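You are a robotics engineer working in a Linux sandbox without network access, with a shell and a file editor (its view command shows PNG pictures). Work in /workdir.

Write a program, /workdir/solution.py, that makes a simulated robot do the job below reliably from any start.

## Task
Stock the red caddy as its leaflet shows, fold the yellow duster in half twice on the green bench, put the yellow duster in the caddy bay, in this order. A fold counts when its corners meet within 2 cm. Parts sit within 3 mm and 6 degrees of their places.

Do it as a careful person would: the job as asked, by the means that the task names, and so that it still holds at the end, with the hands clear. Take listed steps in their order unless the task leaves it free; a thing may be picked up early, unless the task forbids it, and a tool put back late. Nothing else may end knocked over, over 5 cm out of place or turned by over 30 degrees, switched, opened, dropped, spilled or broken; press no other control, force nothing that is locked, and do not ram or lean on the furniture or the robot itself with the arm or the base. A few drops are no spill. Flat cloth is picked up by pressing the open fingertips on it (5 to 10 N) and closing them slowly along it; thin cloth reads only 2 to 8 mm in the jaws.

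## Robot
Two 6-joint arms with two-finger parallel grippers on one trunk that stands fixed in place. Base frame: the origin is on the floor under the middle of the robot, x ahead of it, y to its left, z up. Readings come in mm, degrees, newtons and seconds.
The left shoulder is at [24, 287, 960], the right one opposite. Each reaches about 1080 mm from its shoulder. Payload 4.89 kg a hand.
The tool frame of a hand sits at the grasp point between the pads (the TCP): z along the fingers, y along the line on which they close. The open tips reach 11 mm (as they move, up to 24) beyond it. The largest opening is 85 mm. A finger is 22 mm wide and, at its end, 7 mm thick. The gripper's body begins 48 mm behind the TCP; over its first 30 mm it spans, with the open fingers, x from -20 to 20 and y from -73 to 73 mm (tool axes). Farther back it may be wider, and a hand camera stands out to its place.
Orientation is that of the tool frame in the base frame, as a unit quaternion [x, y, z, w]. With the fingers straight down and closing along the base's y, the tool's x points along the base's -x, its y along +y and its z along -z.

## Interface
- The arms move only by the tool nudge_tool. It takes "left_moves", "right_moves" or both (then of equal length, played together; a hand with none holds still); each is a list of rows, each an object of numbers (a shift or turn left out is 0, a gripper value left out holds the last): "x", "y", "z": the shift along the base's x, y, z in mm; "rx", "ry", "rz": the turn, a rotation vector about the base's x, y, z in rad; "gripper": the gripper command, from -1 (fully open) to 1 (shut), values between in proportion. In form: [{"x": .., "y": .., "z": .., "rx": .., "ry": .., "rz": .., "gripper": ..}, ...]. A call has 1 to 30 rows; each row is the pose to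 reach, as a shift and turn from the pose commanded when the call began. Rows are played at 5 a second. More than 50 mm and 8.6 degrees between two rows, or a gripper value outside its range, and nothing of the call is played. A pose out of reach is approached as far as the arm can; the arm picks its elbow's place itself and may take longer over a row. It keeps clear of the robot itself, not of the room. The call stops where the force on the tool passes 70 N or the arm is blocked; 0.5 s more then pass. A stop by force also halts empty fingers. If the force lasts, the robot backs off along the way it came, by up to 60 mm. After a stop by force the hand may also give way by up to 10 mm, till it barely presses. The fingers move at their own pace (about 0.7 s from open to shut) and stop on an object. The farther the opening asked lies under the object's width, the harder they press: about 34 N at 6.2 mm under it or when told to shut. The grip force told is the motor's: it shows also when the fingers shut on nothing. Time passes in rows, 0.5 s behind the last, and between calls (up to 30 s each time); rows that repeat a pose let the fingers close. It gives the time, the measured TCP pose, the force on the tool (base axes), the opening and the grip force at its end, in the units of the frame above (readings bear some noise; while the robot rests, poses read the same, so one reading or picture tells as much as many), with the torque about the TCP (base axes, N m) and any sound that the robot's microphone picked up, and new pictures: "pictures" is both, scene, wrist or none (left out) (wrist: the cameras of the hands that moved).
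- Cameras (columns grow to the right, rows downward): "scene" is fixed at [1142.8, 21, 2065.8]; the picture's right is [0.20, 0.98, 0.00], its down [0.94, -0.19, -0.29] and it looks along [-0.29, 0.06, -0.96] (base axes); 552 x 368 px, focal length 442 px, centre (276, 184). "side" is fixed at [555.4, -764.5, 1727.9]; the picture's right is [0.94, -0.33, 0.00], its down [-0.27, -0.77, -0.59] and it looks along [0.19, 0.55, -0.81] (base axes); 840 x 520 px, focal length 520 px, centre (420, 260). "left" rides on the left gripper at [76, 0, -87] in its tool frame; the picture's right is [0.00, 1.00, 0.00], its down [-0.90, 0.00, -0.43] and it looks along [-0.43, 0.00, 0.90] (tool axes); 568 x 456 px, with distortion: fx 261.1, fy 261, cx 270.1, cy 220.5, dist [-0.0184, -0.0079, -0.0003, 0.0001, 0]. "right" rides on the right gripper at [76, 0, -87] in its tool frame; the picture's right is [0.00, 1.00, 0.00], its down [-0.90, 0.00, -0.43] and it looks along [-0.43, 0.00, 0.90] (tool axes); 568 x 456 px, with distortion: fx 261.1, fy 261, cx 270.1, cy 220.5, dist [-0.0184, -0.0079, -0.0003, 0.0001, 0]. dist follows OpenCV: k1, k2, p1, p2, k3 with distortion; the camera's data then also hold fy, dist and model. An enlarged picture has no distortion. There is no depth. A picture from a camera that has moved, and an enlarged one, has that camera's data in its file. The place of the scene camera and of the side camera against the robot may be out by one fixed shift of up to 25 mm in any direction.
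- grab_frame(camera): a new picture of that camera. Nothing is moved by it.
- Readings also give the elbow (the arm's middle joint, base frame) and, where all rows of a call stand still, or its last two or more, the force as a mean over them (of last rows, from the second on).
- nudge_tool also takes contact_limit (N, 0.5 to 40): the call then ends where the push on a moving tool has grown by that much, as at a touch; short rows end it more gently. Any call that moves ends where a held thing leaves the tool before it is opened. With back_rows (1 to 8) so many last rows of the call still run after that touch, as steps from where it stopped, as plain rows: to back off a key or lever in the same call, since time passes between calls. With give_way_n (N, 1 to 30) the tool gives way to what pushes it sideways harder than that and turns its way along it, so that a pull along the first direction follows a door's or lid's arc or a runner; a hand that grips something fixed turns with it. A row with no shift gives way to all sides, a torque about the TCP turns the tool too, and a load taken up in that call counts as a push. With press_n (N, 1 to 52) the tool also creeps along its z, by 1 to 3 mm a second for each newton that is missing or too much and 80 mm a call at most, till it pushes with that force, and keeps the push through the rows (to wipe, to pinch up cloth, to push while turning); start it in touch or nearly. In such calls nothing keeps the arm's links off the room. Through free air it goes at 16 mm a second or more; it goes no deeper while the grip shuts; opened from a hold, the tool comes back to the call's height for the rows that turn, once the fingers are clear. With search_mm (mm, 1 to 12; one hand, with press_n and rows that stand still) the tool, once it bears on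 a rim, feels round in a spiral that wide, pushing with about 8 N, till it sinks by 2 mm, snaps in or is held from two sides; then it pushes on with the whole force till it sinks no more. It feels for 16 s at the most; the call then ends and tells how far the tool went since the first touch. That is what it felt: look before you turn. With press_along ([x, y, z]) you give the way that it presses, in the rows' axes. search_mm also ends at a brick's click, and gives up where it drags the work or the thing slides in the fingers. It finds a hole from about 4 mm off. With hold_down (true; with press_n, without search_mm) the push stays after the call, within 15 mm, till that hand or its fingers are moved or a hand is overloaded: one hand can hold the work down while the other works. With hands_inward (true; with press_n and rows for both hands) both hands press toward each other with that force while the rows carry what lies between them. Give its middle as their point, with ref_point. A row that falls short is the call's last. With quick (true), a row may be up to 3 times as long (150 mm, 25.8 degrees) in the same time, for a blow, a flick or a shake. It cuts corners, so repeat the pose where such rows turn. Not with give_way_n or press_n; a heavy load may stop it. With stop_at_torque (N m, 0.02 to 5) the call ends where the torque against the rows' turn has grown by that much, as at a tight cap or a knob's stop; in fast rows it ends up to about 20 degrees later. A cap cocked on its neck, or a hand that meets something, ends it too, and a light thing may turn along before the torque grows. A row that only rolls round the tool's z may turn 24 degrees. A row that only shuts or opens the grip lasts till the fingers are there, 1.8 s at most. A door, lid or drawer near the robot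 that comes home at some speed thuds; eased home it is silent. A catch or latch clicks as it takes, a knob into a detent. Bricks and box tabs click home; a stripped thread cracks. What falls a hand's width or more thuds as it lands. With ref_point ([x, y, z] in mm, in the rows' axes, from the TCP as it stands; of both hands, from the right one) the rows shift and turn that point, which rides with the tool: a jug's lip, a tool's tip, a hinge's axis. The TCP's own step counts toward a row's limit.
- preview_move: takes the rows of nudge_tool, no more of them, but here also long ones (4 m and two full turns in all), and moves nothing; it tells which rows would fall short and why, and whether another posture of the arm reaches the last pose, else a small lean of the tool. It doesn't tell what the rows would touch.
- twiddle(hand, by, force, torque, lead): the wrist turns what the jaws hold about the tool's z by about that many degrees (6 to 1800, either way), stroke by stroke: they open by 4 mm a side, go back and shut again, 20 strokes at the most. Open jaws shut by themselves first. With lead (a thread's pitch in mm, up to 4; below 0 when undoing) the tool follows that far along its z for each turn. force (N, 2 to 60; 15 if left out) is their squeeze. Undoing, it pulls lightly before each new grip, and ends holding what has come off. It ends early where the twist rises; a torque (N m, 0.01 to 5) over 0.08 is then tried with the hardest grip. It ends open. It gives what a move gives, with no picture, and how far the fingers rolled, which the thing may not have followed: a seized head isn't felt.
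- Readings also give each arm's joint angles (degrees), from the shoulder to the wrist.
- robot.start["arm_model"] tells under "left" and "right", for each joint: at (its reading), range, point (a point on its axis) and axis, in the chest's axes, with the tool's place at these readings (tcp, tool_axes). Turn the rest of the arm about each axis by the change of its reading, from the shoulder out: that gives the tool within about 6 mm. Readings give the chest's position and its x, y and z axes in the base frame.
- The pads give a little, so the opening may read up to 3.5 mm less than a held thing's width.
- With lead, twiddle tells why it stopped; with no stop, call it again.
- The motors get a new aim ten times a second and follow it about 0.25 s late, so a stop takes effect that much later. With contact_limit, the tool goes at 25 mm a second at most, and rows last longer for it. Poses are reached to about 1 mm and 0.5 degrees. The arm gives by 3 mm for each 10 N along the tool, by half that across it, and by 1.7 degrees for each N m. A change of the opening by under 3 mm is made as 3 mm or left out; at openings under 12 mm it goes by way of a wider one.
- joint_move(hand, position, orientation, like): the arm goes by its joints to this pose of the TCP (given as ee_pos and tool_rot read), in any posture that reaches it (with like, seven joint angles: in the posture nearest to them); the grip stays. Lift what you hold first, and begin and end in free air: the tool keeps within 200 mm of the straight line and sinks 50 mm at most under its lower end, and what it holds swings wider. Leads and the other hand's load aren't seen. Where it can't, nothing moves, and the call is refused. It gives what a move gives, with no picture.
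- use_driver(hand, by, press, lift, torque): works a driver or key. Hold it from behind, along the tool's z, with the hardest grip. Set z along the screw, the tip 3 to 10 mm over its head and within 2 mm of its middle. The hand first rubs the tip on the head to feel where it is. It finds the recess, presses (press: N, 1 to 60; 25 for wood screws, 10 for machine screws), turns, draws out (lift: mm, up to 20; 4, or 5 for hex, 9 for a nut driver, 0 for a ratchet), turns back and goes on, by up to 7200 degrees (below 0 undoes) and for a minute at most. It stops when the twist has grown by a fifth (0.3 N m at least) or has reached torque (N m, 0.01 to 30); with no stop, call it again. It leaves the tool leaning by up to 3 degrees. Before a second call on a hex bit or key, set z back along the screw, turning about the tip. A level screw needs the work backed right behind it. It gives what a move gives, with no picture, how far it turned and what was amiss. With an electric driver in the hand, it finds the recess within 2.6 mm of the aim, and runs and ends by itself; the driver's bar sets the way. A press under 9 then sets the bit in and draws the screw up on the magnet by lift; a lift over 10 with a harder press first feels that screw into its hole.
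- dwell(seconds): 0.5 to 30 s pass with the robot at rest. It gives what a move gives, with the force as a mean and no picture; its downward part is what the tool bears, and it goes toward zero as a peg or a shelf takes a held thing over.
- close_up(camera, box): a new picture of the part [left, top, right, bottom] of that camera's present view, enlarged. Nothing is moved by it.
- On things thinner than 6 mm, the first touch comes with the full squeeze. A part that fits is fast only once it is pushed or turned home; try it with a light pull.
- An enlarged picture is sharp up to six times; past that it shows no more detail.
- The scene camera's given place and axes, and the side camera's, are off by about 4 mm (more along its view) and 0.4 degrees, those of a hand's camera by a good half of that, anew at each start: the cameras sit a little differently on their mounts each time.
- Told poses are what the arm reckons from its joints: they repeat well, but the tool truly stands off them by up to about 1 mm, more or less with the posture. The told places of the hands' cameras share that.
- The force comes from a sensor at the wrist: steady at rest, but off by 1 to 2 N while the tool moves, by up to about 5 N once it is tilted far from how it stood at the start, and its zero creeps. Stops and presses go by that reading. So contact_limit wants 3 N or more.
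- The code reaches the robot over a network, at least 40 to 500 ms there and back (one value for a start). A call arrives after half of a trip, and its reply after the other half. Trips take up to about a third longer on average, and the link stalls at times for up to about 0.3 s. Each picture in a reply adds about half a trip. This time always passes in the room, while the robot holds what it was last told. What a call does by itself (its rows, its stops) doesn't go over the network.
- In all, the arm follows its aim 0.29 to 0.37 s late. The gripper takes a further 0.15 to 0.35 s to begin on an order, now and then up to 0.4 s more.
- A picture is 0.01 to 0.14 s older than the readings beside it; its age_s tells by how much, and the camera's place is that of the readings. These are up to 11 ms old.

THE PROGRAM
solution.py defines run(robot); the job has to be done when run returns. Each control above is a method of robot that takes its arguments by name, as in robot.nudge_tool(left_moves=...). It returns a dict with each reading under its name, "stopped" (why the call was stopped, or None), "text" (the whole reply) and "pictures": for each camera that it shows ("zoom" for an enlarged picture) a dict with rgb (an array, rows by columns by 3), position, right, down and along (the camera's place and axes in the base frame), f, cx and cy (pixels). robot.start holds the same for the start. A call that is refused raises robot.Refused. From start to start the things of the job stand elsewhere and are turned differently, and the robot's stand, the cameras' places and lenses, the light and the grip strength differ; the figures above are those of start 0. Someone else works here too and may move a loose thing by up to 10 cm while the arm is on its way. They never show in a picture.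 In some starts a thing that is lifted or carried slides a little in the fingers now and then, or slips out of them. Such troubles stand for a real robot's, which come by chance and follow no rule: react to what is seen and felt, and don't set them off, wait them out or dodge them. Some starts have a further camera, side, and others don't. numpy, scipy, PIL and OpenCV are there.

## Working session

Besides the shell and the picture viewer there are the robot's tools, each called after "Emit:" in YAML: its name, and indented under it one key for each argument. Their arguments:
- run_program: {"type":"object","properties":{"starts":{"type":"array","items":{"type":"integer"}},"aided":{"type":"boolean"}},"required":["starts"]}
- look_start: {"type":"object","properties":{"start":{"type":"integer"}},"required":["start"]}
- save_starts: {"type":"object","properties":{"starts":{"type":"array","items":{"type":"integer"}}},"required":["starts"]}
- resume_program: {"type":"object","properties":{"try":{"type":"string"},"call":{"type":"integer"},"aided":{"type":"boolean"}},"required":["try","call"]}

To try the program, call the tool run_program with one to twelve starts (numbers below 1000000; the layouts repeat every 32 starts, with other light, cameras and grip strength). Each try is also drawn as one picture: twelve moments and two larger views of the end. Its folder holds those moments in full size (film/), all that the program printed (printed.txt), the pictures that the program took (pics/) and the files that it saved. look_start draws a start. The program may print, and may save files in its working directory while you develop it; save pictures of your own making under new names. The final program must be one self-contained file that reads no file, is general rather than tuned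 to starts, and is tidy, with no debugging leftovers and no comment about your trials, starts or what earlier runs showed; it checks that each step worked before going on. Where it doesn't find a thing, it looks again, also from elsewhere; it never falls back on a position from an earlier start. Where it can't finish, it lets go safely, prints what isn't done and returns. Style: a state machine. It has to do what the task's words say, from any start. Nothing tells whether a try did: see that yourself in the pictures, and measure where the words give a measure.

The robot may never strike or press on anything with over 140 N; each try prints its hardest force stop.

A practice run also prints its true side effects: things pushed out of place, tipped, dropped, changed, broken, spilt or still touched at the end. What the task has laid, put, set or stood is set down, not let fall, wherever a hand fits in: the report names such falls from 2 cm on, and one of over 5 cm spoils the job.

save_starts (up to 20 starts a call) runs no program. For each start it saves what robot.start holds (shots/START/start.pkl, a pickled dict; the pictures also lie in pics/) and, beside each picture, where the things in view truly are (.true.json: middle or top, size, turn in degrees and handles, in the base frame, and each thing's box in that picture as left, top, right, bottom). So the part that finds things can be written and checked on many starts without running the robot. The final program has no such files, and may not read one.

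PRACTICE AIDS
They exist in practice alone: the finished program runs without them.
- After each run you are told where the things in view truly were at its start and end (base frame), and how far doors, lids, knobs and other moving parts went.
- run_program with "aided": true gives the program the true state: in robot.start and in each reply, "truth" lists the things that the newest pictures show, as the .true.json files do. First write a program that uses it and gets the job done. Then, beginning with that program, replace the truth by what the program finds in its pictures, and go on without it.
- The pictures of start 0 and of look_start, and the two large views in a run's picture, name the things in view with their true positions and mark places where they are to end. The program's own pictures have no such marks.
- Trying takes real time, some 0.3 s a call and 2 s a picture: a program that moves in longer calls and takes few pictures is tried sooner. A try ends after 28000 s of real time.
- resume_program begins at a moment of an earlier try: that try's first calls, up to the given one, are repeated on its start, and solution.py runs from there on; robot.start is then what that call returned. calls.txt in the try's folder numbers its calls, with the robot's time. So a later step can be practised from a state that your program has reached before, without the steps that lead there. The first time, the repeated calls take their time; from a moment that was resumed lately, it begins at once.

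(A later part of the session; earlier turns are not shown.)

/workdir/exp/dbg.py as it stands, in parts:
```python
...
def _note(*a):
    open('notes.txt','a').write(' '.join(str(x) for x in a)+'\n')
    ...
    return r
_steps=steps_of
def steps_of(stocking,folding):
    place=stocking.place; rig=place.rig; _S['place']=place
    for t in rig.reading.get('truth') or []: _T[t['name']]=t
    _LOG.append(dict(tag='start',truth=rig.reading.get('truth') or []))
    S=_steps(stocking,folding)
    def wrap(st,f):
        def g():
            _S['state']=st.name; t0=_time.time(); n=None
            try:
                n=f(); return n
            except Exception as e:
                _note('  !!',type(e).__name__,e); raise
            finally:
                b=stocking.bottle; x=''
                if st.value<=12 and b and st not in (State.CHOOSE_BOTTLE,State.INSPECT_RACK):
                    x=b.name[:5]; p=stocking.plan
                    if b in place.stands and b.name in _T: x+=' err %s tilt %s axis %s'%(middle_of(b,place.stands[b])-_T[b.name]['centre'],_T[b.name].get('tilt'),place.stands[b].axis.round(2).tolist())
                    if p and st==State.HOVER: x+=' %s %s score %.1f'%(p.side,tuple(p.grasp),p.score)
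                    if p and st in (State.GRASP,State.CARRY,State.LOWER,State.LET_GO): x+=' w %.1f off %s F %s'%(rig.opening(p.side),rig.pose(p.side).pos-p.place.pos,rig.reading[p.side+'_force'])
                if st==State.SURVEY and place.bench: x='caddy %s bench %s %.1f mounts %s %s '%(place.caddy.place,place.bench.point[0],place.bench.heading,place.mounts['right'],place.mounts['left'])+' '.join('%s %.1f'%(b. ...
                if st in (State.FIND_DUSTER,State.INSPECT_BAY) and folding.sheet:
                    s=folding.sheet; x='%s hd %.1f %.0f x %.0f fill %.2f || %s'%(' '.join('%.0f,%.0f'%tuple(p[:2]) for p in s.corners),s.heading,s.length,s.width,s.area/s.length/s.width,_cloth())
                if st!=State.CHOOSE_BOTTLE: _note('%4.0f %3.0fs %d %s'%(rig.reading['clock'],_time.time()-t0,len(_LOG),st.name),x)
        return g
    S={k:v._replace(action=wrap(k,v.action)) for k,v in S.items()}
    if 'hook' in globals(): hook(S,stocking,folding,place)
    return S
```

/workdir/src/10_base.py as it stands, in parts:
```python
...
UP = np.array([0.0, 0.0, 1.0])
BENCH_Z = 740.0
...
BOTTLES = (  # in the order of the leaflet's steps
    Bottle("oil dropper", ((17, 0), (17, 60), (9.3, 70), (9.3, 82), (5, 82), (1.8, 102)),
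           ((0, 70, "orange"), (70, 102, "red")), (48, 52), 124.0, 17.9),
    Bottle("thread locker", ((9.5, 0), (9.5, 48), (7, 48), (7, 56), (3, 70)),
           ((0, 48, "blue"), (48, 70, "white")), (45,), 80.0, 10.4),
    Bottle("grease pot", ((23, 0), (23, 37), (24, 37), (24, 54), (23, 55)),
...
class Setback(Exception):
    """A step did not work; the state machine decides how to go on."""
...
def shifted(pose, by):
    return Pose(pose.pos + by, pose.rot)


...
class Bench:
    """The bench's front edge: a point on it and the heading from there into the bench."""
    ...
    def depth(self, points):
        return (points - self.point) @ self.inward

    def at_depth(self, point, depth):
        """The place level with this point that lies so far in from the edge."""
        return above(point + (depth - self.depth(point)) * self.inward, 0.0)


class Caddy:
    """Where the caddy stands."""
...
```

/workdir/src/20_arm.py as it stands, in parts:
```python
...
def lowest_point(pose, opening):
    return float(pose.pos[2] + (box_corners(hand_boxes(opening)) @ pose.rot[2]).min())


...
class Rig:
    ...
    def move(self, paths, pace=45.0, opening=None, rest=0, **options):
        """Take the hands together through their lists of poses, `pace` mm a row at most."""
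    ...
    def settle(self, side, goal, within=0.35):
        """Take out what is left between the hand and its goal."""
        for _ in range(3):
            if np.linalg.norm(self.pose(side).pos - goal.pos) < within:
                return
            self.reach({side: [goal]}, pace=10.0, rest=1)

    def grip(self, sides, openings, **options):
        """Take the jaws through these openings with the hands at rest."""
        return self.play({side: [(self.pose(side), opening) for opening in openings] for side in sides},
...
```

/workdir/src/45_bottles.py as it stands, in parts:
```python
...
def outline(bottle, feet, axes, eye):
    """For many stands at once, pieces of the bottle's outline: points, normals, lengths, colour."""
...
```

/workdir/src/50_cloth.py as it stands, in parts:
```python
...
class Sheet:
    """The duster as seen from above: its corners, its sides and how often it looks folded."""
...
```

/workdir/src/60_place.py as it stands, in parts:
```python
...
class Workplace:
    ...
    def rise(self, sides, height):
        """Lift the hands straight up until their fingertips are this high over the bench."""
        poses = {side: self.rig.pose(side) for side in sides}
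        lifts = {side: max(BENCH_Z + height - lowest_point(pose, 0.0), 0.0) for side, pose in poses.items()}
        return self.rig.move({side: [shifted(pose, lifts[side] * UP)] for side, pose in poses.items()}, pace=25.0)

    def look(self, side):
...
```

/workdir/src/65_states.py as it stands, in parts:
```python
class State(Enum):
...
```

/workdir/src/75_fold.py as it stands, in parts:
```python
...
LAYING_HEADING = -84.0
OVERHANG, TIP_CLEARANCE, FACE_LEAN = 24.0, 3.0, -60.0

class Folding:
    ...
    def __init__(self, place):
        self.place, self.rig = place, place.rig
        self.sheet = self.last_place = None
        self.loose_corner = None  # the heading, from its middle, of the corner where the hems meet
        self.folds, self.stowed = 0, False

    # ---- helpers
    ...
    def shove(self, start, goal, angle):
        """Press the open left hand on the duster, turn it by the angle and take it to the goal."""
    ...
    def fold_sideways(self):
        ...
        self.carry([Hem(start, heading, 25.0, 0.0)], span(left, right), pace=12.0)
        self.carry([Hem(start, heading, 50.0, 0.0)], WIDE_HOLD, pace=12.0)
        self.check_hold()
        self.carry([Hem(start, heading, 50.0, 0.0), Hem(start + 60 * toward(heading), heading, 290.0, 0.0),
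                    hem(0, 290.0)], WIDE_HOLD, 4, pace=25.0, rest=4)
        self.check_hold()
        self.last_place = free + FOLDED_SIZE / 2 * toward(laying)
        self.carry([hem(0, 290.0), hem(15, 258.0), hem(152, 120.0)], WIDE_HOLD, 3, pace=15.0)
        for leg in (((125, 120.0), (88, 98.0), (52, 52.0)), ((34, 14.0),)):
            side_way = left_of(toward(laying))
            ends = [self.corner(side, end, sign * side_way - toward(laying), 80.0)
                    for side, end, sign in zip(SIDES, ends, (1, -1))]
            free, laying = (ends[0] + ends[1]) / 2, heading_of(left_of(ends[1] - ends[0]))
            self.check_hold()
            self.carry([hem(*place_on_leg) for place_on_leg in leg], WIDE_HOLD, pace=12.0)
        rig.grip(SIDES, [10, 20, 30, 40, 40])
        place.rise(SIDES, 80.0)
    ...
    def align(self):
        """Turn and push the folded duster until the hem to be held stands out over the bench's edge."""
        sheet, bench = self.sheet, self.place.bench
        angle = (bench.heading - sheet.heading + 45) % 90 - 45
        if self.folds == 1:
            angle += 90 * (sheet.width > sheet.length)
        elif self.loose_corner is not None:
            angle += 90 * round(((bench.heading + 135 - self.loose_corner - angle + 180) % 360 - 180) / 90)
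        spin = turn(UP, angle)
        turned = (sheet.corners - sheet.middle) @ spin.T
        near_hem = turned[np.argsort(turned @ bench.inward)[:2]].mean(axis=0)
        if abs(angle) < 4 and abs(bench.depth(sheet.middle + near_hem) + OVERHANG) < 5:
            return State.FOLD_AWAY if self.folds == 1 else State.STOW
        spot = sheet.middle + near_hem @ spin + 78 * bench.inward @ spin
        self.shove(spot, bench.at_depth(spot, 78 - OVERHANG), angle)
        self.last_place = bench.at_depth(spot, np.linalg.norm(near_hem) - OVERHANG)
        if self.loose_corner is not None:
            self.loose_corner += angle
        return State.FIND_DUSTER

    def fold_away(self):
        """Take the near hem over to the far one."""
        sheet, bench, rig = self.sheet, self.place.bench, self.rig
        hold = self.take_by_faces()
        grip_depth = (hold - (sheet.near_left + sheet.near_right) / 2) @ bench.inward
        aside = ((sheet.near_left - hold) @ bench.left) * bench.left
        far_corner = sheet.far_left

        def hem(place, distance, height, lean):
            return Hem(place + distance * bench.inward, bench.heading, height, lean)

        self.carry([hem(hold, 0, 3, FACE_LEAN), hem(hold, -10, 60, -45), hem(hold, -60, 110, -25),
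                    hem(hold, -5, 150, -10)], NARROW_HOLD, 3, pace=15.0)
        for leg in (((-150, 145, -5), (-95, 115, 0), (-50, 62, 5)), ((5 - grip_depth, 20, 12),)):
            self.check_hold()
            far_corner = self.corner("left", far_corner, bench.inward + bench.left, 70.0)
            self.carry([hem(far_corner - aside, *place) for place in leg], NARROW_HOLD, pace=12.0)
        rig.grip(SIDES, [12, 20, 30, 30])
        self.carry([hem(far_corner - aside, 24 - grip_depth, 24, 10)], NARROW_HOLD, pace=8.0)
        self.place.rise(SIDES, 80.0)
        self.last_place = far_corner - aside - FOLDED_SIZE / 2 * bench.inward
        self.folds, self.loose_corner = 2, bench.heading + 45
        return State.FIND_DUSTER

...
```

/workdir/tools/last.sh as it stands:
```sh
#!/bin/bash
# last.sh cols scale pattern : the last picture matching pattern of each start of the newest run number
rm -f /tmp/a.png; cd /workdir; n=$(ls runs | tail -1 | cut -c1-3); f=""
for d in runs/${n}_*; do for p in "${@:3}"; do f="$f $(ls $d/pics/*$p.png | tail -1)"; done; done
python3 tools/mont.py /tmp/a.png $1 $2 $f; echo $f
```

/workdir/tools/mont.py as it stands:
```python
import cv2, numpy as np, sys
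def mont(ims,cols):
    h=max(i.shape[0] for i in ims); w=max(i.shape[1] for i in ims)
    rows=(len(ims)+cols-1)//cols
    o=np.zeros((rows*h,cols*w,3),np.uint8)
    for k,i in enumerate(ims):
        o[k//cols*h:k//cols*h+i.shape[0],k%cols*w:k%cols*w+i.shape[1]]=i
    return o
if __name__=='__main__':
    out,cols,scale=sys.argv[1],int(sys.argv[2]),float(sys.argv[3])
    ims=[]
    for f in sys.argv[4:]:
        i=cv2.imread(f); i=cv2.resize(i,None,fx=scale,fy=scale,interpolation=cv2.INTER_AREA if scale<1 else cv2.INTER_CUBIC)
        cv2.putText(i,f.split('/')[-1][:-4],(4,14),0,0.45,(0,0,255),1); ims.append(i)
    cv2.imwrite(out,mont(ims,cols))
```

Emit:
run_program:
  starts: [7,6,19,15]
  aided: true

```text
start 7: the program ran to its end; ended at 364 s after 158 calls; force stops 0; side effects: none; picture: runs/031_start7/film.png
truly, at the start (base frame, mm): oil dropper middle [682.0, -394.0, 791.0], turned 53.0 degrees; thread locker middle [803.0, -400.0, 775.0], turned -12.0 degrees; grease pot middle [644.0, -156.0, 767.0], turned -156.0 degrees; sealant stick middle [668.0, -246.0, 777.0], turned -62.0 degrees; leak tester middle [710.0, 5.0, 787.0], turned -36.0 degrees; graphite puffer middle [632.0, -39.0, 778.0], turned 117.0 degrees; yellow duster middle [828.0, 277.0, 742.0], its own corners [[671.0, 399.0, 741.0], [690.0, 140.0, 741.0], [984.0, 139.0, 741.0], [964.0, 434.0, 741.0]], 94% lying open; green bench top [946.0, 110.0, 740.0], turned -90.0 degrees; caddy bay top [823.0, -190.0, 744.0], turned -90.0 degrees
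truly, at the end (base frame, mm): oil dropper middle [965.0, -66.0, 795.0], turned -84.0 degrees; thread locker middle [965.0, -111.0, 779.0], turned -93.0 degrees; grease pot middle [964.0, -160.0, 771.0], turned 60.0 degrees; sealant stick middle [964.0, -213.0, 781.0], turned -158.0 degrees; leak tester middle [965.0, -261.0, 791.0], turned -154.0 degrees; graphite puffer middle [964.0, -316.0, 782.0], turned -11.0 degrees; yellow duster middle [705.0, 132.0, 739.0], its own corners [[855.0, 184.0, 744.0], [573.0, 204.0, 720.0], [576.0, 211.0, 713.0], [856.0, 197.0, 741.0]], 48% lying open; green bench top [946.0, 110.0, 740.0], turned -90.0 degrees; caddy bay top [823.0, -190.0, 744.0], turned -90.0 degrees
FIND_DUSTER: the duster does not lie flat and square
Not done: the duster is not folded twice; the duster is not in the bay.

start 6: the program ran to its end; ended at 528 s after 215 calls; force stops 0; side effects: none; picture: runs/031_start6/film.png
truly, at the start (base frame, mm): oil dropper middle [774.0, -410.0, 791.0], turned 138.0 degrees; thread locker middle [624.0, -311.0, 775.0], turned -6.0 degrees; grease pot middle [644.0, -390.0, 767.0], turned -153.0 degrees; sealant stick middle [649.0, -188.0, 777.0], turned -80.0 degrees; leak tester middle [663.0, -128.0, 787.0], turned -118.0 degrees; graphite puffer middle [645.0, -11.0, 778.0], turned 109.0 degrees; yellow duster middle [830.0, 257.0, 742.0], its own corners [[687.0, 395.0, 741.0], [678.0, 136.0, 741.0], [970.0, 103.0, 741.0], [983.0, 398.0, 741.0]], 94% lying open; green bench top [946.0, 110.0, 740.0], turned -90.0 degrees; caddy bay top [823.0, -190.0, 744.0], turned -90.0 degrees; red caddy middle [856.0, -190.0, 753.0], turned -90.0 degrees
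truly, at the end (base frame, mm): oil dropper middle [965.0, -67.0, 795.0], turned 2.0 degrees; thread locker middle [965.0, -111.0, 779.0], turned -107.0 degrees; grease pot middle [965.0, -160.0, 771.0], turned 87.0 degrees; sealant stick middle [964.0, -213.0, 781.0], turned -31.0 degrees; leak tester middle [964.0, -263.0, 791.0], turned 106.0 degrees; graphite puffer middle [964.0, -316.0, 782.0], turned -44.0 degrees; yellow duster middle [706.0, 135.0, 739.0], its own corners [[855.0, 186.0, 743.0], [574.0, 208.0, 719.0], [577.0, 215.0, 714.0], [857.0, 199.0, 741.0]], 48% lying open; green bench top [946.0, 110.0, 740.0], turned -90.0 degrees; caddy bay top [823.0, -190.0, 744.0], turned -90.0 degrees
CARRY: stopped in row 8 (right hand): the held thing left the tool; the commanded pose is now the measured one
FIND_DUSTER: the duster does not lie flat and square
Not done: the duster is not folded twice; the duster is not in the bay.

start 19: the program ran to its end; ended at 377 s after 158 calls; force stops 0; side effects: none; picture: runs/031_start19/film.png
truly, at the start (base frame, mm): oil dropper middle [697.0, -193.0, 791.0], turned -112.0 degrees; thread locker middle [747.0, 105.0, 775.0], turned 57.0 degrees; grease pot middle [734.0, -391.0, 767.0], turned 100.0 degrees; sealant stick middle [698.0, -127.0, 777.0], turned 109.0 degrees; leak tester middle [857.0, 99.0, 787.0], turned 91.0 degrees; graphite puffer middle [727.0, -79.0, 778.0], turned 12.0 degrees; yellow duster middle [884.0, 300.0, 742.0], its own corners [[702.0, 380.0, 741.0], [783.0, 134.0, 741.0], [1069.0, 204.0, 741.0], [978.0, 486.0, 741.0]], 94% lying open; green bench top [996.0, 160.0, 740.0], turned -90.0 degrees; caddy bay top [873.0, -140.0, 744.0], turned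 -90.0 degrees
truly, at the end (base frame, mm): oil dropper middle [1015.0, -18.0, 795.0], turned 120.0 degrees; thread locker middle [1015.0, -60.0, 779.0], turned 65.0 degrees; grease pot middle [1015.0, -111.0, 771.0], turned -20.0 degrees; sealant stick middle [1015.0, -162.0, 781.0], turned 141.0 degrees; leak tester middle [1015.0, -212.0, 791.0], turned 112.0 degrees; graphite puffer middle [1015.0, -265.0, 782.0], turned -108.0 degrees; yellow duster middle [750.0, 135.0, 738.0], its own corners [[893.0, 194.0, 744.0], [630.0, 207.0, 714.0], [629.0, 210.0, 701.0], [898.0, 204.0, 741.0]], 46% lying open; green bench top [996.0, 160.0, 740.0], turned -90.0 degrees; caddy bay top [874.0, -140.0, 744.0], turned -90.0 degrees
FIND_DUSTER: the duster does not lie flat and square
Not done: the duster is not folded twice; the duster is not in the bay.

start 15: the program ran to its end; ended at 391 s after 179 calls; force stops 0; side effects: none; picture: runs/031_start15/film.png
truly, at the start (base frame, mm): oil dropper middle [788.0, -295.0, 791.0], turned -60.0 degrees; thread locker middle [680.0, -20.0, 775.0], turned 92.0 degrees; grease pot middle [658.0, -105.0, 767.0], turned -87.0 degrees; sealant stick middle [648.0, -222.0, 777.0], turned 81.0 degrees; leak tester middle [798.0, 153.0, 787.0], turned -89.0 degrees; graphite puffer middle [658.0, -291.0, 778.0], turned 92.0 degrees; yellow duster middle [818.0, 354.0, 742.0], its own corners [[657.0, 470.0, 741.0], [685.0, 213.0, 741.0], [979.0, 221.0, 741.0], [949.0, 516.0, 741.0]], 93% lying open; green bench top [946.0, 210.0, 740.0], turned -90.0 degrees; caddy bay top [823.0, -90.0, 744.0], turned -90.0 degrees; red caddy middle [856.0, -90.0, 753.0], turned -90.0 degrees
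truly, at the end (base frame, mm): oil dropper middle [964.0, 34.0, 795.0], turned 156.0 degrees; thread locker middle [965.0, -11.0, 779.0], turned -35.0 degrees; grease pot middle [965.0, -61.0, 771.0], turned 109.0 degrees; sealant stick middle [966.0, -113.0, 781.0], turned -23.0 degrees; leak tester middle [965.0, -163.0, 791.0], turned -81.0 degrees; graphite puffer middle [965.0, -216.0, 782.0], turned -12.0 degrees; yellow duster middle [612.0, 152.0, 676.0], its own corners [[691.0, 224.0, 742.0], [589.0, 214.0, 547.0], [589.0, 224.0, 547.0], [697.0, 224.0, 741.0]], 21% lying open; green bench top [946.0, 210.0, 740.0], turned -90.0 degrees; caddy bay top [823.0, -90.0, 744.0], turned -90.0 degrees
FOLD_AWAY: the left hand's camera does not show the duster's corner
FIND_DUSTER: the duster does not lie flat and square
Not done: the duster is not in the bay.
```

```bash
cd /workdir && for s in 7 19 15; do echo == $s; sed -n '/INSPECT_RACK/,$p' runs/031_start$s/notes.txt | cut -c1-250; done; tools/last.sh 2 1 left
```

```text
== 7
 245   8s 28 INSPECT_RACK 
 256   8s 31 FIND_DUSTER 674,400 694,143 985,142 967,434 hd 3.6 292 x 275 fill 1.02 || 671,399,1 690,140,1 984,139,1 964,434,1 top 30 | 295 294 | 260 296 407 402
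    corner [673.3 400.5] guess [674.1 399.9] err [2.3 1.5] 671,399,1 690,140,1 984,139,1 964,434,1 top 30 | 295 294 | 260 296 407 402 [42.3, 42.1]
    corner [691.3 141.4] guess [693.6 143.4] err [1.3 1.4] 671,399,1 690,140,1 984,139,1 964,434,1 top 30 | 295 294 | 260 296 407 402 [42.3, 42.1]
 282  40s 33 PINCH_CORNERS 
    corner [906.7 232.7] guess [909.2 241.5] err [ 1.7 -0.3] 924,91,121 634,60,121 611,196,2 905,233,1 top 133 | 187 182 | 292 296 351 343 [2.3, 2.8]
    corner [612.6 196. ] guess [614.8 210.5] err [1.6 0. ] 924,91,121 634,60,121 611,196,2 906,233,1 top 134 | 187 182 | 292 297 351 344 [2.3, 2.8]
    corner [907.4 233.4] guess [906.7 232.7] err [2.4 0.4] 912,181,52 622,146,53 611,196,2 905,233,1 top 65 | 73 72 | 292 296 305 301 [2.3, 2.8]
    corner [612.3 196.3] guess [612.6 196. ] err [1.3 0.3] 912,181,52 622,146,53 611,196,2 905,233,1 top 65 | 73 72 | 292 296 305 301 [2.3, 2.8]
 306  58s 37 FOLD_SIDEWAYS 
 315   7s 38 FIND_DUSTER 615,196 630,55 925,90 906,234 hd 7.0 295 x 143 fill 1.04 || 906,220,3 618,184,8 611,196,2 905,233,1 top 20 | 13 15 | 290 296 296 291
    stop 326.8 [] stopped in row 3 (left hand): the held thing left the tool; the commanded pose is now the  
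 327  15s 38 ALIGN 
 330   3s 39 FIND_DUSTER 576,206 579,70 870,63 869,208 hd 0.0 292 x 140 fill 1.07 || 867,195,3 575,193,5 571,206,-2 868,208,1 top 16 | 13 15 | 292 297 296 293
    stop 341.0 [] stopped in row 3 (left hand): the held thing left the tool; the commanded pose is now the  
 341  13s 39 ALIGN 
 345   3s 40 FIND_DUSTER 569,189 597,59 863,61 864,206 hd 3.2 281 x 138 fill 1.08 || 862,193,4 570,192,1 575,207,-21 863,206,1 top 16 | 13 27 | 292 289 288 293
    stop 355.9 [] stopped in row 3 (left hand): the held thing left the tool; the commanded pose is now the  
 356  15s 40 ALIGN 
  !! Setback the duster does not lie flat and square
 360   4s 41 FIND_DUSTER 591,203 599,61 850,52 857,198 hd -1.0 259 x 144 fill 1.05 || 855,184,4 573,204,-20 576,211,-27 856,197,1 top 16 | 13 10 | 284 282 282 284
== 19
 254   7s 28 INSPECT_RACK 
 266  10s 31 FIND_DUSTER 704,379 785,135 1069,207 978,484 hd 17.9 292 x 274 fill 1.02 || 702,380,1 783,134,1 1069,204,1 978,486,1 top 30 | 296 294 | 259 296 407 402
    corner [703.2 380.3] guess [704.  378.8] err [1.2 0.3] 702,380,1 783,134,1 1069,204,1 978,486,1 top 30 | 296 294 | 259 296 407 402 [42.1, 42.5]
    corner [785.5 135.3] guess [785. 135.] err [2.5 1.3] 702,380,1 783,134,1 1069,204,1 978,486,1 top 30 | 296 294 | 259 296 407 402 [42.1, 42.5]
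 292  47s 33 PINCH_CORNERS 
    corner [956.4 233.7] guess [960.2 241.5] err [ 0.4 -1.3] 975,90,123 686,60,121 663,201,2 956,235,1 top 136 | 190 186 | 291 295 353 343 [2.3, 2.0]
    corner [664.6 201. ] guess [665.8 210.5] err [1.6 0. ] 975,90,123 686,60,121 663,201,2 956,235,1 top 136 | 190 186 | 291 295 353 343 [2.3, 2.0]
    corner [956.7 234. ] guess [956.4 233.7] err [ 0.7 -0. ] 964,183,54 673,150,52 662,202,2 956,234,1 top 68 | 74 73 | 293 296 307 300 [2.3, 2.0]
    corner [663.6 202.3] guess [664.6 201. ] err [1.6 0.3] 964,183,54 673,150,52 662,202,2 956,234,1 top 68 | 74 73 | 293 296 307 300 [2.3, 2.0]
 319  63s 37 FOLD_SIDEWAYS 
 328   6s 38 FIND_DUSTER 664,201 677,57 973,90 956,234 hd 6.3 295 x 144 fill 1.04 || 957,223,5 668,184,5 662,202,2 956,234,1 top 21 | 12 19 | 292 296 296 292
    stop 339.8 [] stopped in row 3 (left hand): the held thing left the tool; the commanded pose is now the  
 340  21s 38 ALIGN 
 343   3s 39 FIND_DUSTER 628,208 635,66 920,66 918,211 hd 0.8 287 x 143 fill 1.04 || 915,200,4 635,206,2 624,210,-2 919,211,1 top 17 | 12 12 | 280 295 291 284
    stop 354.1 [] stopped in row 3 (left hand): the held thing left the tool; the commanded pose is now the  
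 354  16s 39 ALIGN 
 358   3s 40 FIND_DUSTER 631,202 646,59 913,65 912,209 hd 2.0 274 x 143 fill 1.02 || 907,199,3 628,205,-5 625,209,-21 912,209,1 top 17 | 11 17 | 279 288 283 284
    stop 369.0 [] stopped in row 3 (left hand): the held thing left the tool; the commanded pose is now the  
 369  18s 40 ALIGN 
  !! Setback the duster does not lie flat and square
 373   5s 41 FIND_DUSTER 646,207 645,61 894,59 898,204 hd -0.7 251 x 146 fill 1.02 || 893,194,4 630,207,-26 629,210,-39 898,204,1 top 17 | 12 13 | 265 272 268 269
== 15
 241   6s 30 INSPECT_RACK 
 251   8s 33 FIND_DUSTER 659,469 688,215 979,224 949,515 hd 5.8 292 x 274 fill 1.02 || 657,470,1 685,213,1 979,221,1 949,516,1 top 30 | 296 294 | 259 297 407 402
    corner [659.  471.9] guess [659.2 468.6] err [2.  1.9] 657,470,1 685,213,1 979,221,1 949,516,1 top 30 | 296 294 | 259 297 407 402 [42.0, 42.4]
    corner [686.3 213.4] guess [688.1 215. ] err [1.3 0.4] 657,470,1 685,213,1 979,221,1 949,516,1 top 30 | 296 294 | 259 297 407 402 [42.0, 42.4]
 270  28s 35 PINCH_CORNERS 
    corner [907.7 246. ] guess [910.2 255.7] err [ 0.7 -0. ] 925,104,121 635,74,121 613,211,2 907,246,1 top 135 | 187 183 | 292 296 351 343 [2.4, 2.4]
    corner [614.6 209.3] guess [615.8 224.8] err [ 1.6 -1.7] 925,104,121 635,74,121 613,211,2 907,246,1 top 135 | 187 183 | 292 296 351 343 [2.4, 2.4]
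    corner [907.9 246.2] guess [907.7 246. ] err [0.9 0.2] 913,195,53 623,158,53 613,211,2 907,246,1 top 67 | 73 74 | 292 296 305 302 [2.4, 2.4]
    corner [614.3 209.8] guess [614.6 209.3] err [ 1.3 -1.2] 913,195,53 623,158,53 613,211,2 907,246,1 top 67 | 73 74 | 292 296 305 302 [2.4, 2.4]
 295  62s 39 FOLD_SIDEWAYS 
 304   6s 40 FIND_DUSTER 615,210 630,68 927,104 907,246 hd 7.0 296 x 143 fill 1.05 || 909,234,7 620,197,9 613,211,2 907,246,1 top 19 | 14 17 | 291 296 297 291
    stop 315.2 [] stopped in row 3 (left hand): the held thing left the tool; the commanded pose is now the  
 315  16s 40 ALIGN 
 319   3s 41 FIND_DUSTER 576,219 578,83 871,75 869,221 hd -0.1 293 x 141 fill 1.06 || 869,207,6 577,206,4 572,220,-1 869,221,1 top 18 | 15 16 | 292 297 297 292
 319   0s 41 ALIGN 
    corner None guess [868.9 221.2] err None 753,215,5 586,211,169 584,217,172 752,229,1 top 172 | 15 7 | 234 240 238 237 [2.8, 3.6]
  !! Setback the left hand's camera does not show the duster's corner
 342  51s 42 FOLD_AWAY 
 351  32s 42 DROP_CLOTH 
 358   5s 43 FIND_DUSTER 594,216 600,69 760,84 750,229 hd 4.1 158 x 146 fill 1.02 || 748,219,4 584,204,-135 584,211,-138 749,229,1 top 15 | 10 8 | 216 216 217 215
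    stop 368.8 [] stopped in row 3 (left hand): the held thing left the tool; the commanded pose is now the  
 369  14s 43 ALIGN 
 372   4s 44 FIND_DUSTER 596,224 598,75 729,78 729,224 hd 0.6 132 x 147 fill 1.03 || 726,221,3 588,216,-161 589,223,-163 729,224,1 top 10 | 5 7 | 214 216 215 215
    stop 383.1 [] stopped in row 3 (left hand): the held thing left the tool; the commanded pose is now the  
 383  13s 44 ALIGN 
  !! Setback the duster does not lie flat and square
 387   4s 45 FIND_DUSTER 596,225 598,76 697,79 698,224 hd 0.3 101 x 147 fill 1.05 || 691,224,2 589,214,-193 589,224,-193 697,224,1 top 9 | 6 10 | 220 222 220 222
runs/031_start15/pics/213_left.png runs/031_start19/pics/187_left.png runs/031_start6/pics/254_left.png runs/031_start7/pics/190_left.png
```

View /tmp/a.png

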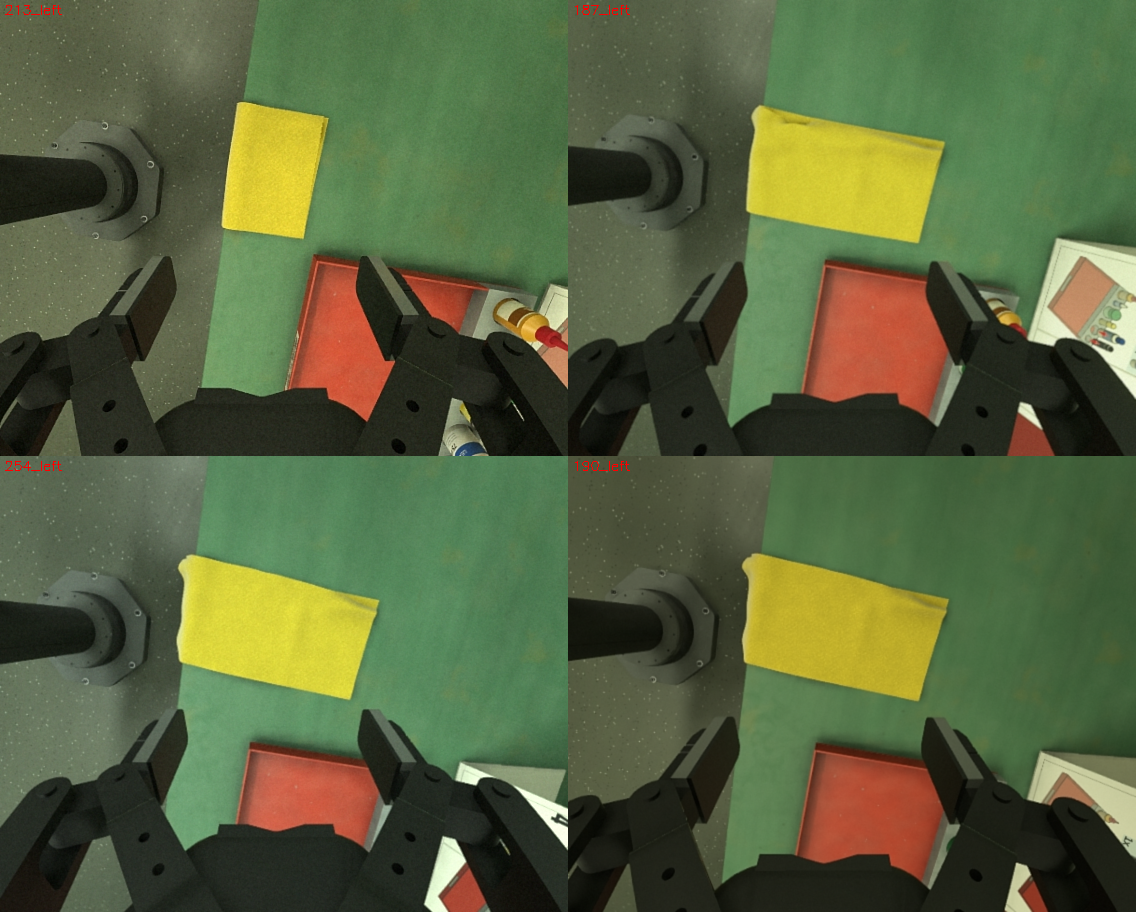

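```bash
cd /workdir && python3 - <<'E'
p='/workdir/exp/dbg.py'; s=open(p).read()
s=s.replace("_steps=steps_of\n",'''def _ser(o):
    if isinstance(o,np.ndarray): return 'np.array(%r)'%o.round(5).tolist()
    if isinstance(o,Bottle): return 'BOTTLES[%d]'%[b.name for b in BOTTLES].index(o.name)
    if isinstance(o,tuple) and hasattr(o,'_fields'): return '%s(%s)'%(type(o).__name__,','.join(map(_ser,o)))
    if isinstance(o,Caddy): return 'Caddy(*%r)'%o.place.tolist()
    if isinstance(o,Bench): return 'Bench(%r,%r)'%(o.point.tolist(),float(o.heading))
    if isinstance(o,Sheet): return 'Sheet(%s)'%_ser(o.outline.round(1))
    if isinstance(o,dict): return ('Counter({%s})' if isinstance(o,Counter) else '{%s}')%','.join(_ser(k)+':'+_ser(v) for k,v in o.items())
    if isinstance(o,set): return 'set([%s])'%','.join(map(_ser,o))
    if isinstance(o,(list,tuple)): return '[%s]'%','.join(map(_ser,o))
    return repr(o.item() if isinstance(o,np.generic) else o)
_steps=steps_of
''')
s=s.replace("""            _S['state']=st.name; t0""","""            open('states.txt','a').write('%s\\t%s\\t%s\\n'%(st.name,rig.reading['clock'],_ser([{k:v for k,v in vars(o).items() if k not in ('rig','place')} for o in (place,stocking,folding)])))
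            _S['state']=st.name; t0""")
s=s.replace("""    if 'hook' in globals()""","""    if rig.reading['clock']>0.5:
        key=min(RESUME,key=lambda k:abs(k[0]-rig.reading['clock'])); name,vals=RESUME[key]; _note('resumed',key,name,rig.reading['clock'])
        for o,v in zip((place,stocking,folding),vals): vars(o).update(v)
        first=S[State.FIND_CADDY]; S[State.FIND_CADDY]=first._replace(action=lambda:(S.__setitem__(State.FIND_CADDY,first),State[name])[1])
    if 'hook' in globals()""")
open(p,'w').write(s)
p='/workdir/src/60_place.py'; s=open(p).read()
s=s.replace('''        poses = {side: self.rig.pose(side) for side in sides}
        lifts = {side: max(BENCH_Z + height - lowest_point(pose, 0.0), 0.0) for side, pose in poses.items()}
        return self.rig.move({side: [shifted(pose, lifts[side] * UP)] for side, pose in poses.items()}, pace=25.0)
''','''        for _ in range(3):
            poses = {side: self.rig.pose(side) for side in sides}
            if not self.rig.move({side: [shifted(pose, max(BENCH_Z + height - lowest_point(pose, 0.0), 0.0) * UP)]
                                  for side, pose in poses.items()}, pace=25.0):
                return
        raise Setback("a hand cannot be lifted")
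''')
open(p,'w').write(s)
p='/workdir/src/75_fold.py'; s=open(p).read()
s=s.replace("OVERHANG, TIP_CLEARANCE, FACE_LEAN = 24.0, 3.0, -60.0","OVERHANG, TIP_CLEARANCE, FACE_LEAN = 20.0, 2.0, -60.0\nLANDING = 24.0")
s=s.replace("((34, 14.0),)","((LANDING, 14.0),)")
s=s.replace('''        if abs(angle) < 4 and abs(bench.depth(sheet.middle + near_hem) + OVERHANG) < 5:
            return State.FOLD_AWAY if self.folds == 1 else State.STOW
        spot = sheet.middle + near_hem @ spin + 78 * bench.inward @ spin
        self.shove(spot, bench.at_depth(spot, 78 - OVERHANG), angle)
        self.last_place = bench.at_depth(spot, np.linalg.norm(near_hem) - OVERHANG)
''','''        overhang = -bench.depth(sheet.middle + near_hem)
        if bench.depth(sheet.corners).min() > 5:
            self.flat_length = 2 * np.linalg.norm(near_hem)
        drooping = self.flat_length - 2 * np.linalg.norm(near_hem) > 12
        if abs(angle) < 4 and abs(overhang - OVERHANG) < 6.5 and not drooping:
            return State.FOLD_AWAY if self.folds == 1 else State.STOW
        spot = sheet.middle + (near_hem + 78 * bench.inward) @ spin
        goal = spot + 55 * bench.inward if drooping else bench.at_depth(spot, 78 - OVERHANG)
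        self.shove(spot, goal, angle)
        self.last_place = goal + (np.linalg.norm(near_hem) - 78) * bench.inward
''')
s=s.replace("        self.folds, self.stowed = 0, False\n","        self.folds, self.flat_length, self.stowed = 0, 0.0, False\n")
s=s.replace("far_corner = sheet.far_left\n","far_corner = sheet.far_left - 105 * bench.inward\n")
open(p,'w').write(s)
E
cat > tools/res.py <<'E'
"""res.py run_start:STATE[:n] ... -> writes exp/resume.py, prints the calls to resume at"""
import sys
out='\nRESUME={\n'
for a in sys.argv[1:]:
    run,name,*n=a.split(':'); d='/workdir/runs/'+run
    rows=[l.rstrip('\n').split('\t') for l in open(d+'/states.txt')]; r=[r for r in rows if r[0]==name][int(n[0]) if n else 0]
    calls=[l.split() for l in open(d+'/calls.txt')]; c=min(calls,key=lambda c:abs(float(c[1])-float(r[1])))
    print(run,'call',c[0],c[1],r[1]); out+='(%s,%r):(%r,%s),\n'%(r[1],run,name,r[2])
open('/workdir/exp/resume.py','w').write(out+'}\n')
E
./mk exp/dbg.py; python3 -c "import solution"
```

```text
(no output)
```

Emit:
run_program:
  starts: [14,2,19,15]
  aided: true

```text
start 14: the program ran to its end; ended at 429 s after 180 calls; force stops 0; side effects: none; picture: runs/032_start14/film.png
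truly, at the start (base frame, mm): oil dropper middle [674.0, -344.0, 791.0], turned 83.0 degrees; thread locker middle [741.0, -107.0, 775.0], turned 18.0 degrees; grease pot middle [651.0, -148.0, 767.0], turned -54.0 degrees; sealant stick middle [650.0, -474.0, 777.0], turned 10.0 degrees; leak tester middle [644.0, -62.0, 787.0], turned 3.0 degrees; graphite puffer middle [658.0, -238.0, 778.0], turned -10.0 degrees; yellow duster middle [802.0, 143.0, 742.0], its own corners [[636.0, 252.0, 741.0], [675.0, -4.0, 741.0], [968.0, 18.0, 741.0], [926.0, 310.0, 741.0]], 94% lying open; green bench top [946.0, 10.0, 740.0], turned -90.0 degrees; caddy bay top [823.0, -290.0, 744.0], turned -90.0 degrees
truly, at the end (base frame, mm): oil dropper middle [965.0, -167.0, 795.0], turned -101.0 degrees; thread locker middle [965.0, -211.0, 779.0], turned -102.0 degrees; grease pot middle [965.0, -260.0, 771.0], turned -134.0 degrees; sealant stick middle [965.0, -314.0, 781.0], turned 146.0 degrees; leak tester middle [964.0, -363.0, 791.0], turned -141.0 degrees; graphite puffer middle [964.0, -416.0, 782.0], turned -122.0 degrees; yellow duster middle [828.0, -254.0, 749.0], its own corners [[760.0, -193.0, 746.0], [761.0, -171.0, 748.0], [758.0, -176.0, 750.0], [762.0, -192.0, 745.0]], 28% lying open; green bench top [946.0, 10.0, 740.0], turned -90.0 degrees; caddy bay top [823.0, -290.0, 744.0], turned -90.0 degrees
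The job is done.

start 2: the program ran to its end; ended at 879 s after 323 calls; force stops 0; side effects: none; picture: runs/032_start2/film.png
truly, at the start (base frame, mm): oil dropper middle [720.0, -308.0, 791.0], turned -61.0 degrees; thread locker middle [712.0, -116.0, 775.0], turned -91.0 degrees; grease pot middle [701.0, -195.0, 767.0], turned 133.0 degrees; sealant stick middle [733.0, -504.0, 777.0], turned 154.0 degrees; leak tester middle [870.0, -1.0, 787.0], turned -119.0 degrees; graphite puffer middle [718.0, -50.0, 778.0], turned 112.0 degrees; yellow duster middle [850.0, 214.0, 742.0], its own corners [[687.0, 328.0, 741.0], [719.0, 71.0, 741.0], [1013.0, 85.0, 741.0], [978.0, 378.0, 741.0]], 94% lying open; green bench top [996.0, 60.0, 740.0], turned -90.0 degrees; caddy bay top [874.0, -240.0, 744.0], turned -90.0 degrees
truly, at the end (base frame, mm): oil dropper middle [1016.0, -116.0, 795.0], turned 151.0 degrees; thread locker middle [1014.0, -160.0, 779.0], turned -75.0 degrees; grease pot middle [705.0, -162.0, 764.0], turned 104.0 degrees; sealant stick middle [1016.0, -263.0, 781.0], turned 10.0 degrees; leak tester middle [1016.0, -313.0, 791.0], turned -95.0 degrees; graphite puffer middle [1015.0, -365.0, 782.0], turned -8.0 degrees; yellow duster middle [877.0, -201.0, 748.0], its own corners [[809.0, -138.0, 747.0], [806.0, -121.0, 748.0], [802.0, -123.0, 750.0], [810.0, -140.0, 745.0]], 27% lying open; green bench top [996.0, 60.0, 740.0], turned -90.0 degrees; caddy bay top [874.0, -240.0, 744.0], turned -90.0 degrees
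CARRY: stopped in row 8 (right hand): the held thing left the tool; the commanded pose is now the measured one
HOVER: the grease pot does not stay in its place
HOVER: the grease pot does not stay in its place
HOVER: the grease pot does not stay in its place
HOVER: the grease pot does not stay in its place
HOVER: the grease pot does not stay in its place
HOVER: the grease pot does not stay in its place
Not done: the grease pot is not in its hole.

start 19: the program ran to its end; ended at 468 s after 190 calls; force stops 0; side effects: none; picture: runs/032_start19/film.png
truly, at the start (base frame, mm): oil dropper middle [697.0, -193.0, 791.0], turned -112.0 degrees; thread locker middle [747.0, 105.0, 775.0], turned 57.0 degrees; grease pot middle [734.0, -391.0, 767.0], turned 100.0 degrees; sealant stick middle [698.0, -127.0, 777.0], turned 109.0 degrees; leak tester middle [857.0, 99.0, 787.0], turned 91.0 degrees; graphite puffer middle [727.0, -79.0, 778.0], turned 12.0 degrees; yellow duster middle [884.0, 300.0, 742.0], its own corners [[702.0, 380.0, 741.0], [783.0, 134.0, 741.0], [1069.0, 204.0, 741.0], [978.0, 486.0, 741.0]], 94% lying open; green bench top [996.0, 160.0, 740.0], turned -90.0 degrees; caddy bay top [873.0, -140.0, 744.0], turned -90.0 degrees
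truly, at the end (base frame, mm): oil dropper middle [1015.0, -16.0, 795.0], turned 119.0 degrees; thread locker middle [1016.0, -60.0, 779.0], turned 66.0 degrees; grease pot middle [1015.0, -109.0, 771.0], turned 148.0 degrees; sealant stick middle [1015.0, -162.0, 781.0], turned 140.0 degrees; leak tester middle [1015.0, -212.0, 791.0], turned 107.0 degrees; graphite puffer middle [1015.0, -264.0, 782.0], turned -108.0 degrees; yellow duster middle [877.0, -101.0, 749.0], its own corners [[806.0, -40.0, 747.0], [810.0, -22.0, 748.0], [806.0, -24.0, 750.0], [808.0, -40.0, 745.0]], 26% lying open; green bench top [996.0, 160.0, 740.0], turned -90.0 degrees; caddy bay top [873.0, -140.0, 744.0], turned -90.0 degrees
The job is done.

start 15: the program ran to its end; ended at 427 s after 181 calls; force stops 0; side effects: none; picture: runs/032_start15/film.png
truly, at the start (base frame, mm): oil dropper middle [788.0, -295.0, 791.0], turned -60.0 degrees; thread locker middle [680.0, -20.0, 775.0], turned 92.0 degrees; grease pot middle [658.0, -105.0, 767.0], turned -87.0 degrees; sealant stick middle [648.0, -222.0, 777.0], turned 81.0 degrees; leak tester middle [798.0, 153.0, 787.0], turned -89.0 degrees; graphite puffer middle [658.0, -291.0, 778.0], turned 92.0 degrees; yellow duster middle [818.0, 354.0, 742.0], its own corners [[657.0, 470.0, 741.0], [685.0, 213.0, 741.0], [979.0, 221.0, 741.0], [949.0, 516.0, 741.0]], 93% lying open; green bench top [946.0, 210.0, 740.0], turned -90.0 degrees; caddy bay top [823.0, -90.0, 744.0], turned -90.0 degrees; red caddy middle [856.0, -90.0, 753.0], turned -90.0 degrees
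truly, at the end (base frame, mm): oil dropper middle [965.0, 33.0, 795.0], turned 156.0 degrees; thread locker middle [964.0, -11.0, 779.0], turned -36.0 degrees; grease pot middle [965.0, -60.0, 771.0], turned 129.0 degrees; sealant stick middle [965.0, -113.0, 781.0], turned -24.0 degrees; leak tester middle [965.0, -164.0, 791.0], turned -81.0 degrees; graphite puffer middle [965.0, -216.0, 782.0], turned -11.0 degrees; yellow duster middle [827.0, -53.0, 748.0], its own corners [[757.0, 10.0, 746.0], [757.0, 26.0, 748.0], [757.0, 25.0, 749.0], [755.0, 8.0, 745.0]], 27% lying open; green bench top [946.0, 210.0, 740.0], turned -90.0 degrees; caddy bay top [823.0, -90.0, 744.0], turned -90.0 degrees
The job is done.
```

```bash
cd /workdir && for s in 14 2 19 15; do echo == $s; sed -n '/FOLD_SIDEW/,$p' runs/032_start$s/notes.txt | cut -c1-220; done; tools/last.sh 2 1 left
```

```text
== 14
 291  51s 38 FOLD_SIDEWAYS 
 300   6s 39 FIND_DUSTER 615,199 630,56 928,95 907,234 hd 7.2 297 x 142 fill 1.05 || 905,229,4 615,190,7 612,199,2 906,235,1 top 17 | 7 11 | 293 296 295 295
    stop 312.3 [] stopped in row 3 (left hand): the held thing left the tool; the commanded pose is now the  
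 313  16s 39 ALIGN 
 317   3s 40 FIND_DUSTER 579,210 580,70 875,67 873,210 hd 0.0 295 x 142 fill 1.06 || 870,211,2 578,201,4 575,210,0 872,209,1 top 15 | 3 10 | 292 297 295 294
 317   0s 40 ALIGN 
    corner [758.3 211.5] guess [768.2 210.4] err [1.3 0.5] 757,211,1 587,208,167 586,210,167 759,210,1 top 173 | 2 2 | 238 240 238 239 [2.5, 2.5]
    corner [758.9 212.1] guess [758.3 211.5] err [-0.1  2.1] 757,211,1 710,209,81 709,211,82 759,210,1 top 84 | 2 2 | 93 95 94 94 [2.5, 2.5]
 351  75s 42 FOLD_AWAY 
 358   5s 43 FIND_DUSTER 630,216 632,66 788,73 779,218 hd 1.9 153 x 147 fill 1.07 || 758,214,2 780,215,3 774,218,5 760,210,1 top 18 | 5 7 | 22 17 17 21
    stop 370.8 [] stopped in row 3 (left hand): the held thing left the tool; the commanded pose is now the  
 372  30s 43 ALIGN 
 376   5s 44 FIND_DUSTER 584,212 579,63 731,59 729,213 hd -0.6 149 x 152 fill 1.07 || 584,190,1 583,211,3 580,206,5 588,191,1 top 17 | 4 6 | 21 17 17 21
 376   0s 44 ALIGN 
 415 104s 44 STOW 
 423   5s 45 INSPECT_BAY 584,212 579,63 731,59 729,213 hd -0.6 149 x 152 fill 1.07 || 760,-193,6 761,-171,8 758,-176,10 762,-192,5 top 21 | 2 6 | 22 17 18 21
== 2
 729  52s 93 FOLD_SIDEWAYS 
 738   6s 94 FIND_DUSTER 670,205 683,63 982,95 962,236 hd 6.3 297 x 143 fill 1.04 || 961,228,5 672,196,7 667,205,2 962,236,1 top 18 | 9 11 | 291 297 295 293
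    stop 749.6 [] stopped in row 3 (left hand): the held thing left the tool; the commanded pose is now the  
 750  14s 94 ALIGN 
 754   3s 95 FIND_DUSTER 630,215 631,74 927,73 924,216 hd 0.4 295 x 142 fill 1.05 || 921,207,4 630,206,3 626,215,0 922,216,1 top 17 | 10 10 | 291 296 295 292
 754   0s 95 ALIGN 
    corner [808.9 218.3] guess [818.6 216.1] err [-0.1  0.3] 808,208,3 638,213,167 637,214,169 809,218,1 top 173 | 10 2 | 236 240 238 238 [3.2, 2.3]
    corner [809.7 219.1] guess [808.9 218.3] err [-0.3  1.1] 809,208,4 761,217,79 760,218,82 810,218,1 top 85 | 10 3 | 89 95 93 92 [3.2, 2.3]
 787  62s 97 FOLD_AWAY 
 794   6s 98 FIND_DUSTER 678,223 680,72 839,83 824,230 hd 3.2 153 x 150 fill 1.05 || 809,219,2 825,225,3 822,229,5 810,218,1 top 20 | 2 5 | 17 17 17 17
    stop 805.8 [] stopped in row 3 (left hand): the held thing left the tool; the commanded pose is now the  
 807  24s 98 ALIGN 
 811   3s 99 FIND_DUSTER 637,221 632,75 785,66 785,225 hd -0.9 150 x 152 fill 1.06 || 643,205,2 638,221,3 634,218,5 644,205,1 top 21 | 1 5 | 17 17 16 17
    stop 822.5 [] stopped in row 3 (left hand): the held thing left the tool; the commanded pose is now the  
 823  13s 99 ALIGN 
 827   3s 100 FIND_DUSTER 628,216 627,71 780,67 775,225 hd 0.9 150 x 152 fill 1.06 || 635,202,1 630,217,1 626,215,2 636,202,0 top 20 | 1 5 | 16 17 16 16
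 827   0s 100 ALIGN 
 865  69s 100 STOW 
 873   5s 101 INSPECT_BAY 628,216 627,71 780,67 775,225 hd 0.9 150 x 152 fill 1.06 || 809,-138,7 806,-121,8 802,-123,10 810,-140,5 top 19 | 3 5 | 17 19 17 20
== 19
 324  73s 39 FOLD_SIDEWAYS 
 333   6s 40 FIND_DUSTER 664,200 677,57 976,90 955,233 hd 6.6 297 x 144 fill 1.04 || 957,224,5 666,190,8 662,201,2 956,233,1 top 18 | 10 13 | 293 296 296 293
    stop 344.7 [] stopped in row 3 (left hand): the held thing left the tool; the commanded pose is now the  
 346  15s 40 ALIGN 
 349   3s 41 FIND_DUSTER 630,209 630,68 925,65 924,211 hd -0.1 294 x 144 fill 1.05 || 924,206,3 631,199,6 628,211,1 925,210,1 top 16 | 5 13 | 293 297 296 294
 349   0s 41 ALIGN 
    corner [812.1 214.3] guess [818.9 210.9] err [-1.9 -0.7] 813,213,3 637,206,164 636,211,165 814,215,1 top 168 | 3 5 | 239 242 240 241 [2.3, 2.3]
    corner [814.3 215.5] guess [812.1 214.3] err [-0.7  1.5] 814,213,3 764,211,77 763,216,79 815,214,1 top 80 | 2 5 | 89 94 92 92 [2.3, 2.3]
 388 106s 43 FOLD_AWAY 
 396   8s 44 FIND_DUSTER 682,216 684,65 834,71 830,219 hd 1.3 149 x 150 fill 1.04 || 815,215,3 831,214,3 829,218,5 816,215,1 top 20 | 2 5 | 16 14 14 15
    stop 408.4 [] stopped in row 3 (left hand): the held thing left the tool; the commanded pose is now the  
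 409  27s 44 ALIGN 
 414   3s 45 FIND_DUSTER 631,211 628,64 783,63 779,212 hd 0.0 151 x 148 fill 1.04 || 634,197,0 635,213,4 630,211,5 634,198,-1 top 20 | 1 5 | 17 15 15 16
 414   0s 45 ALIGN 
 454  91s 45 STOW 
 462   6s 46 INSPECT_BAY 631,211 628,64 783,63 779,212 hd 0.0 151 x 148 fill 1.04 || 806,-40,7 810,-22,8 806,-24,10 808,-40,5 top 24 | 3 5 | 18 17 16 18
== 15
 288  49s 37 FOLD_SIDEWAYS 
 297   7s 38 FIND_DUSTER 614,214 629,72 926,105 907,247 hd 6.5 297 x 143 fill 1.04 || 907,238,3 617,206,5 612,215,2 907,247,1 top 16 | 9 11 | 292 297 296 293
    stop 308.3 [] stopped in row 3 (left hand): the held thing left the tool; the commanded pose is now the  
 309  16s 38 ALIGN 
 313   4s 39 FIND_DUSTER 580,222 581,81 877,81 874,227 hd 0.6 295 x 143 fill 1.05 || 874,218,3 581,213,3 577,223,1 874,227,1 top 14 | 9 11 | 293 297 297 293
 313   0s 39 ALIGN 
    corner [760.8 234.5] guess [769.  226.9] err [-0.2  0.5] 761,228,3 588,222,164 586,223,167 761,234,1 top 167 | 6 4 | 236 241 240 238 [2.8, 2.8]
    corner [764.6 235.3] guess [760.8 234.5] err [-0.4  1.3] 764,227,3 712,233,76 711,234,80 765,234,1 top 80 | 7 4 | 90 96 94 92 [2.8, 2.8]
 351  84s 41 FOLD_AWAY 
 358   6s 42 FIND_DUSTER 635,240 633,85 785,91 782,238 hd 0.4 150 x 151 fill 1.03 || 766,232,2 780,235,3 780,237,5 765,234,1 top 18 | 2 3 | 14 16 15 15
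    stop 370.4 [] stopped in row 3 (left hand): the held thing left the tool; the commanded pose is now the  
 371  32s 42 ALIGN 
 376   5s 43 FIND_DUSTER 582,231 577,86 730,80 729,234 hd -0.6 150 x 150 fill 1.04 || 584,216,0 582,231,3 580,230,4 584,216,-2 top 19 | 2 2 | 15 16 15 16
 376   0s 43 ALIGN 
 413 101s 43 STOW 
 421   5s 44 INSPECT_BAY 582,231 577,86 730,80 729,234 hd -0.6 150 x 150 fill 1.04 || 757,10,6 757,26,8 757,25,9 755,8,5 top 21 | 3 1 | 16 18 15 18
runs/032_start14/pics/214_left.png runs/032_start15/pics/216_left.png runs/032_start19/pics/224_left.png runs/032_start2/pics/368_left.png
```

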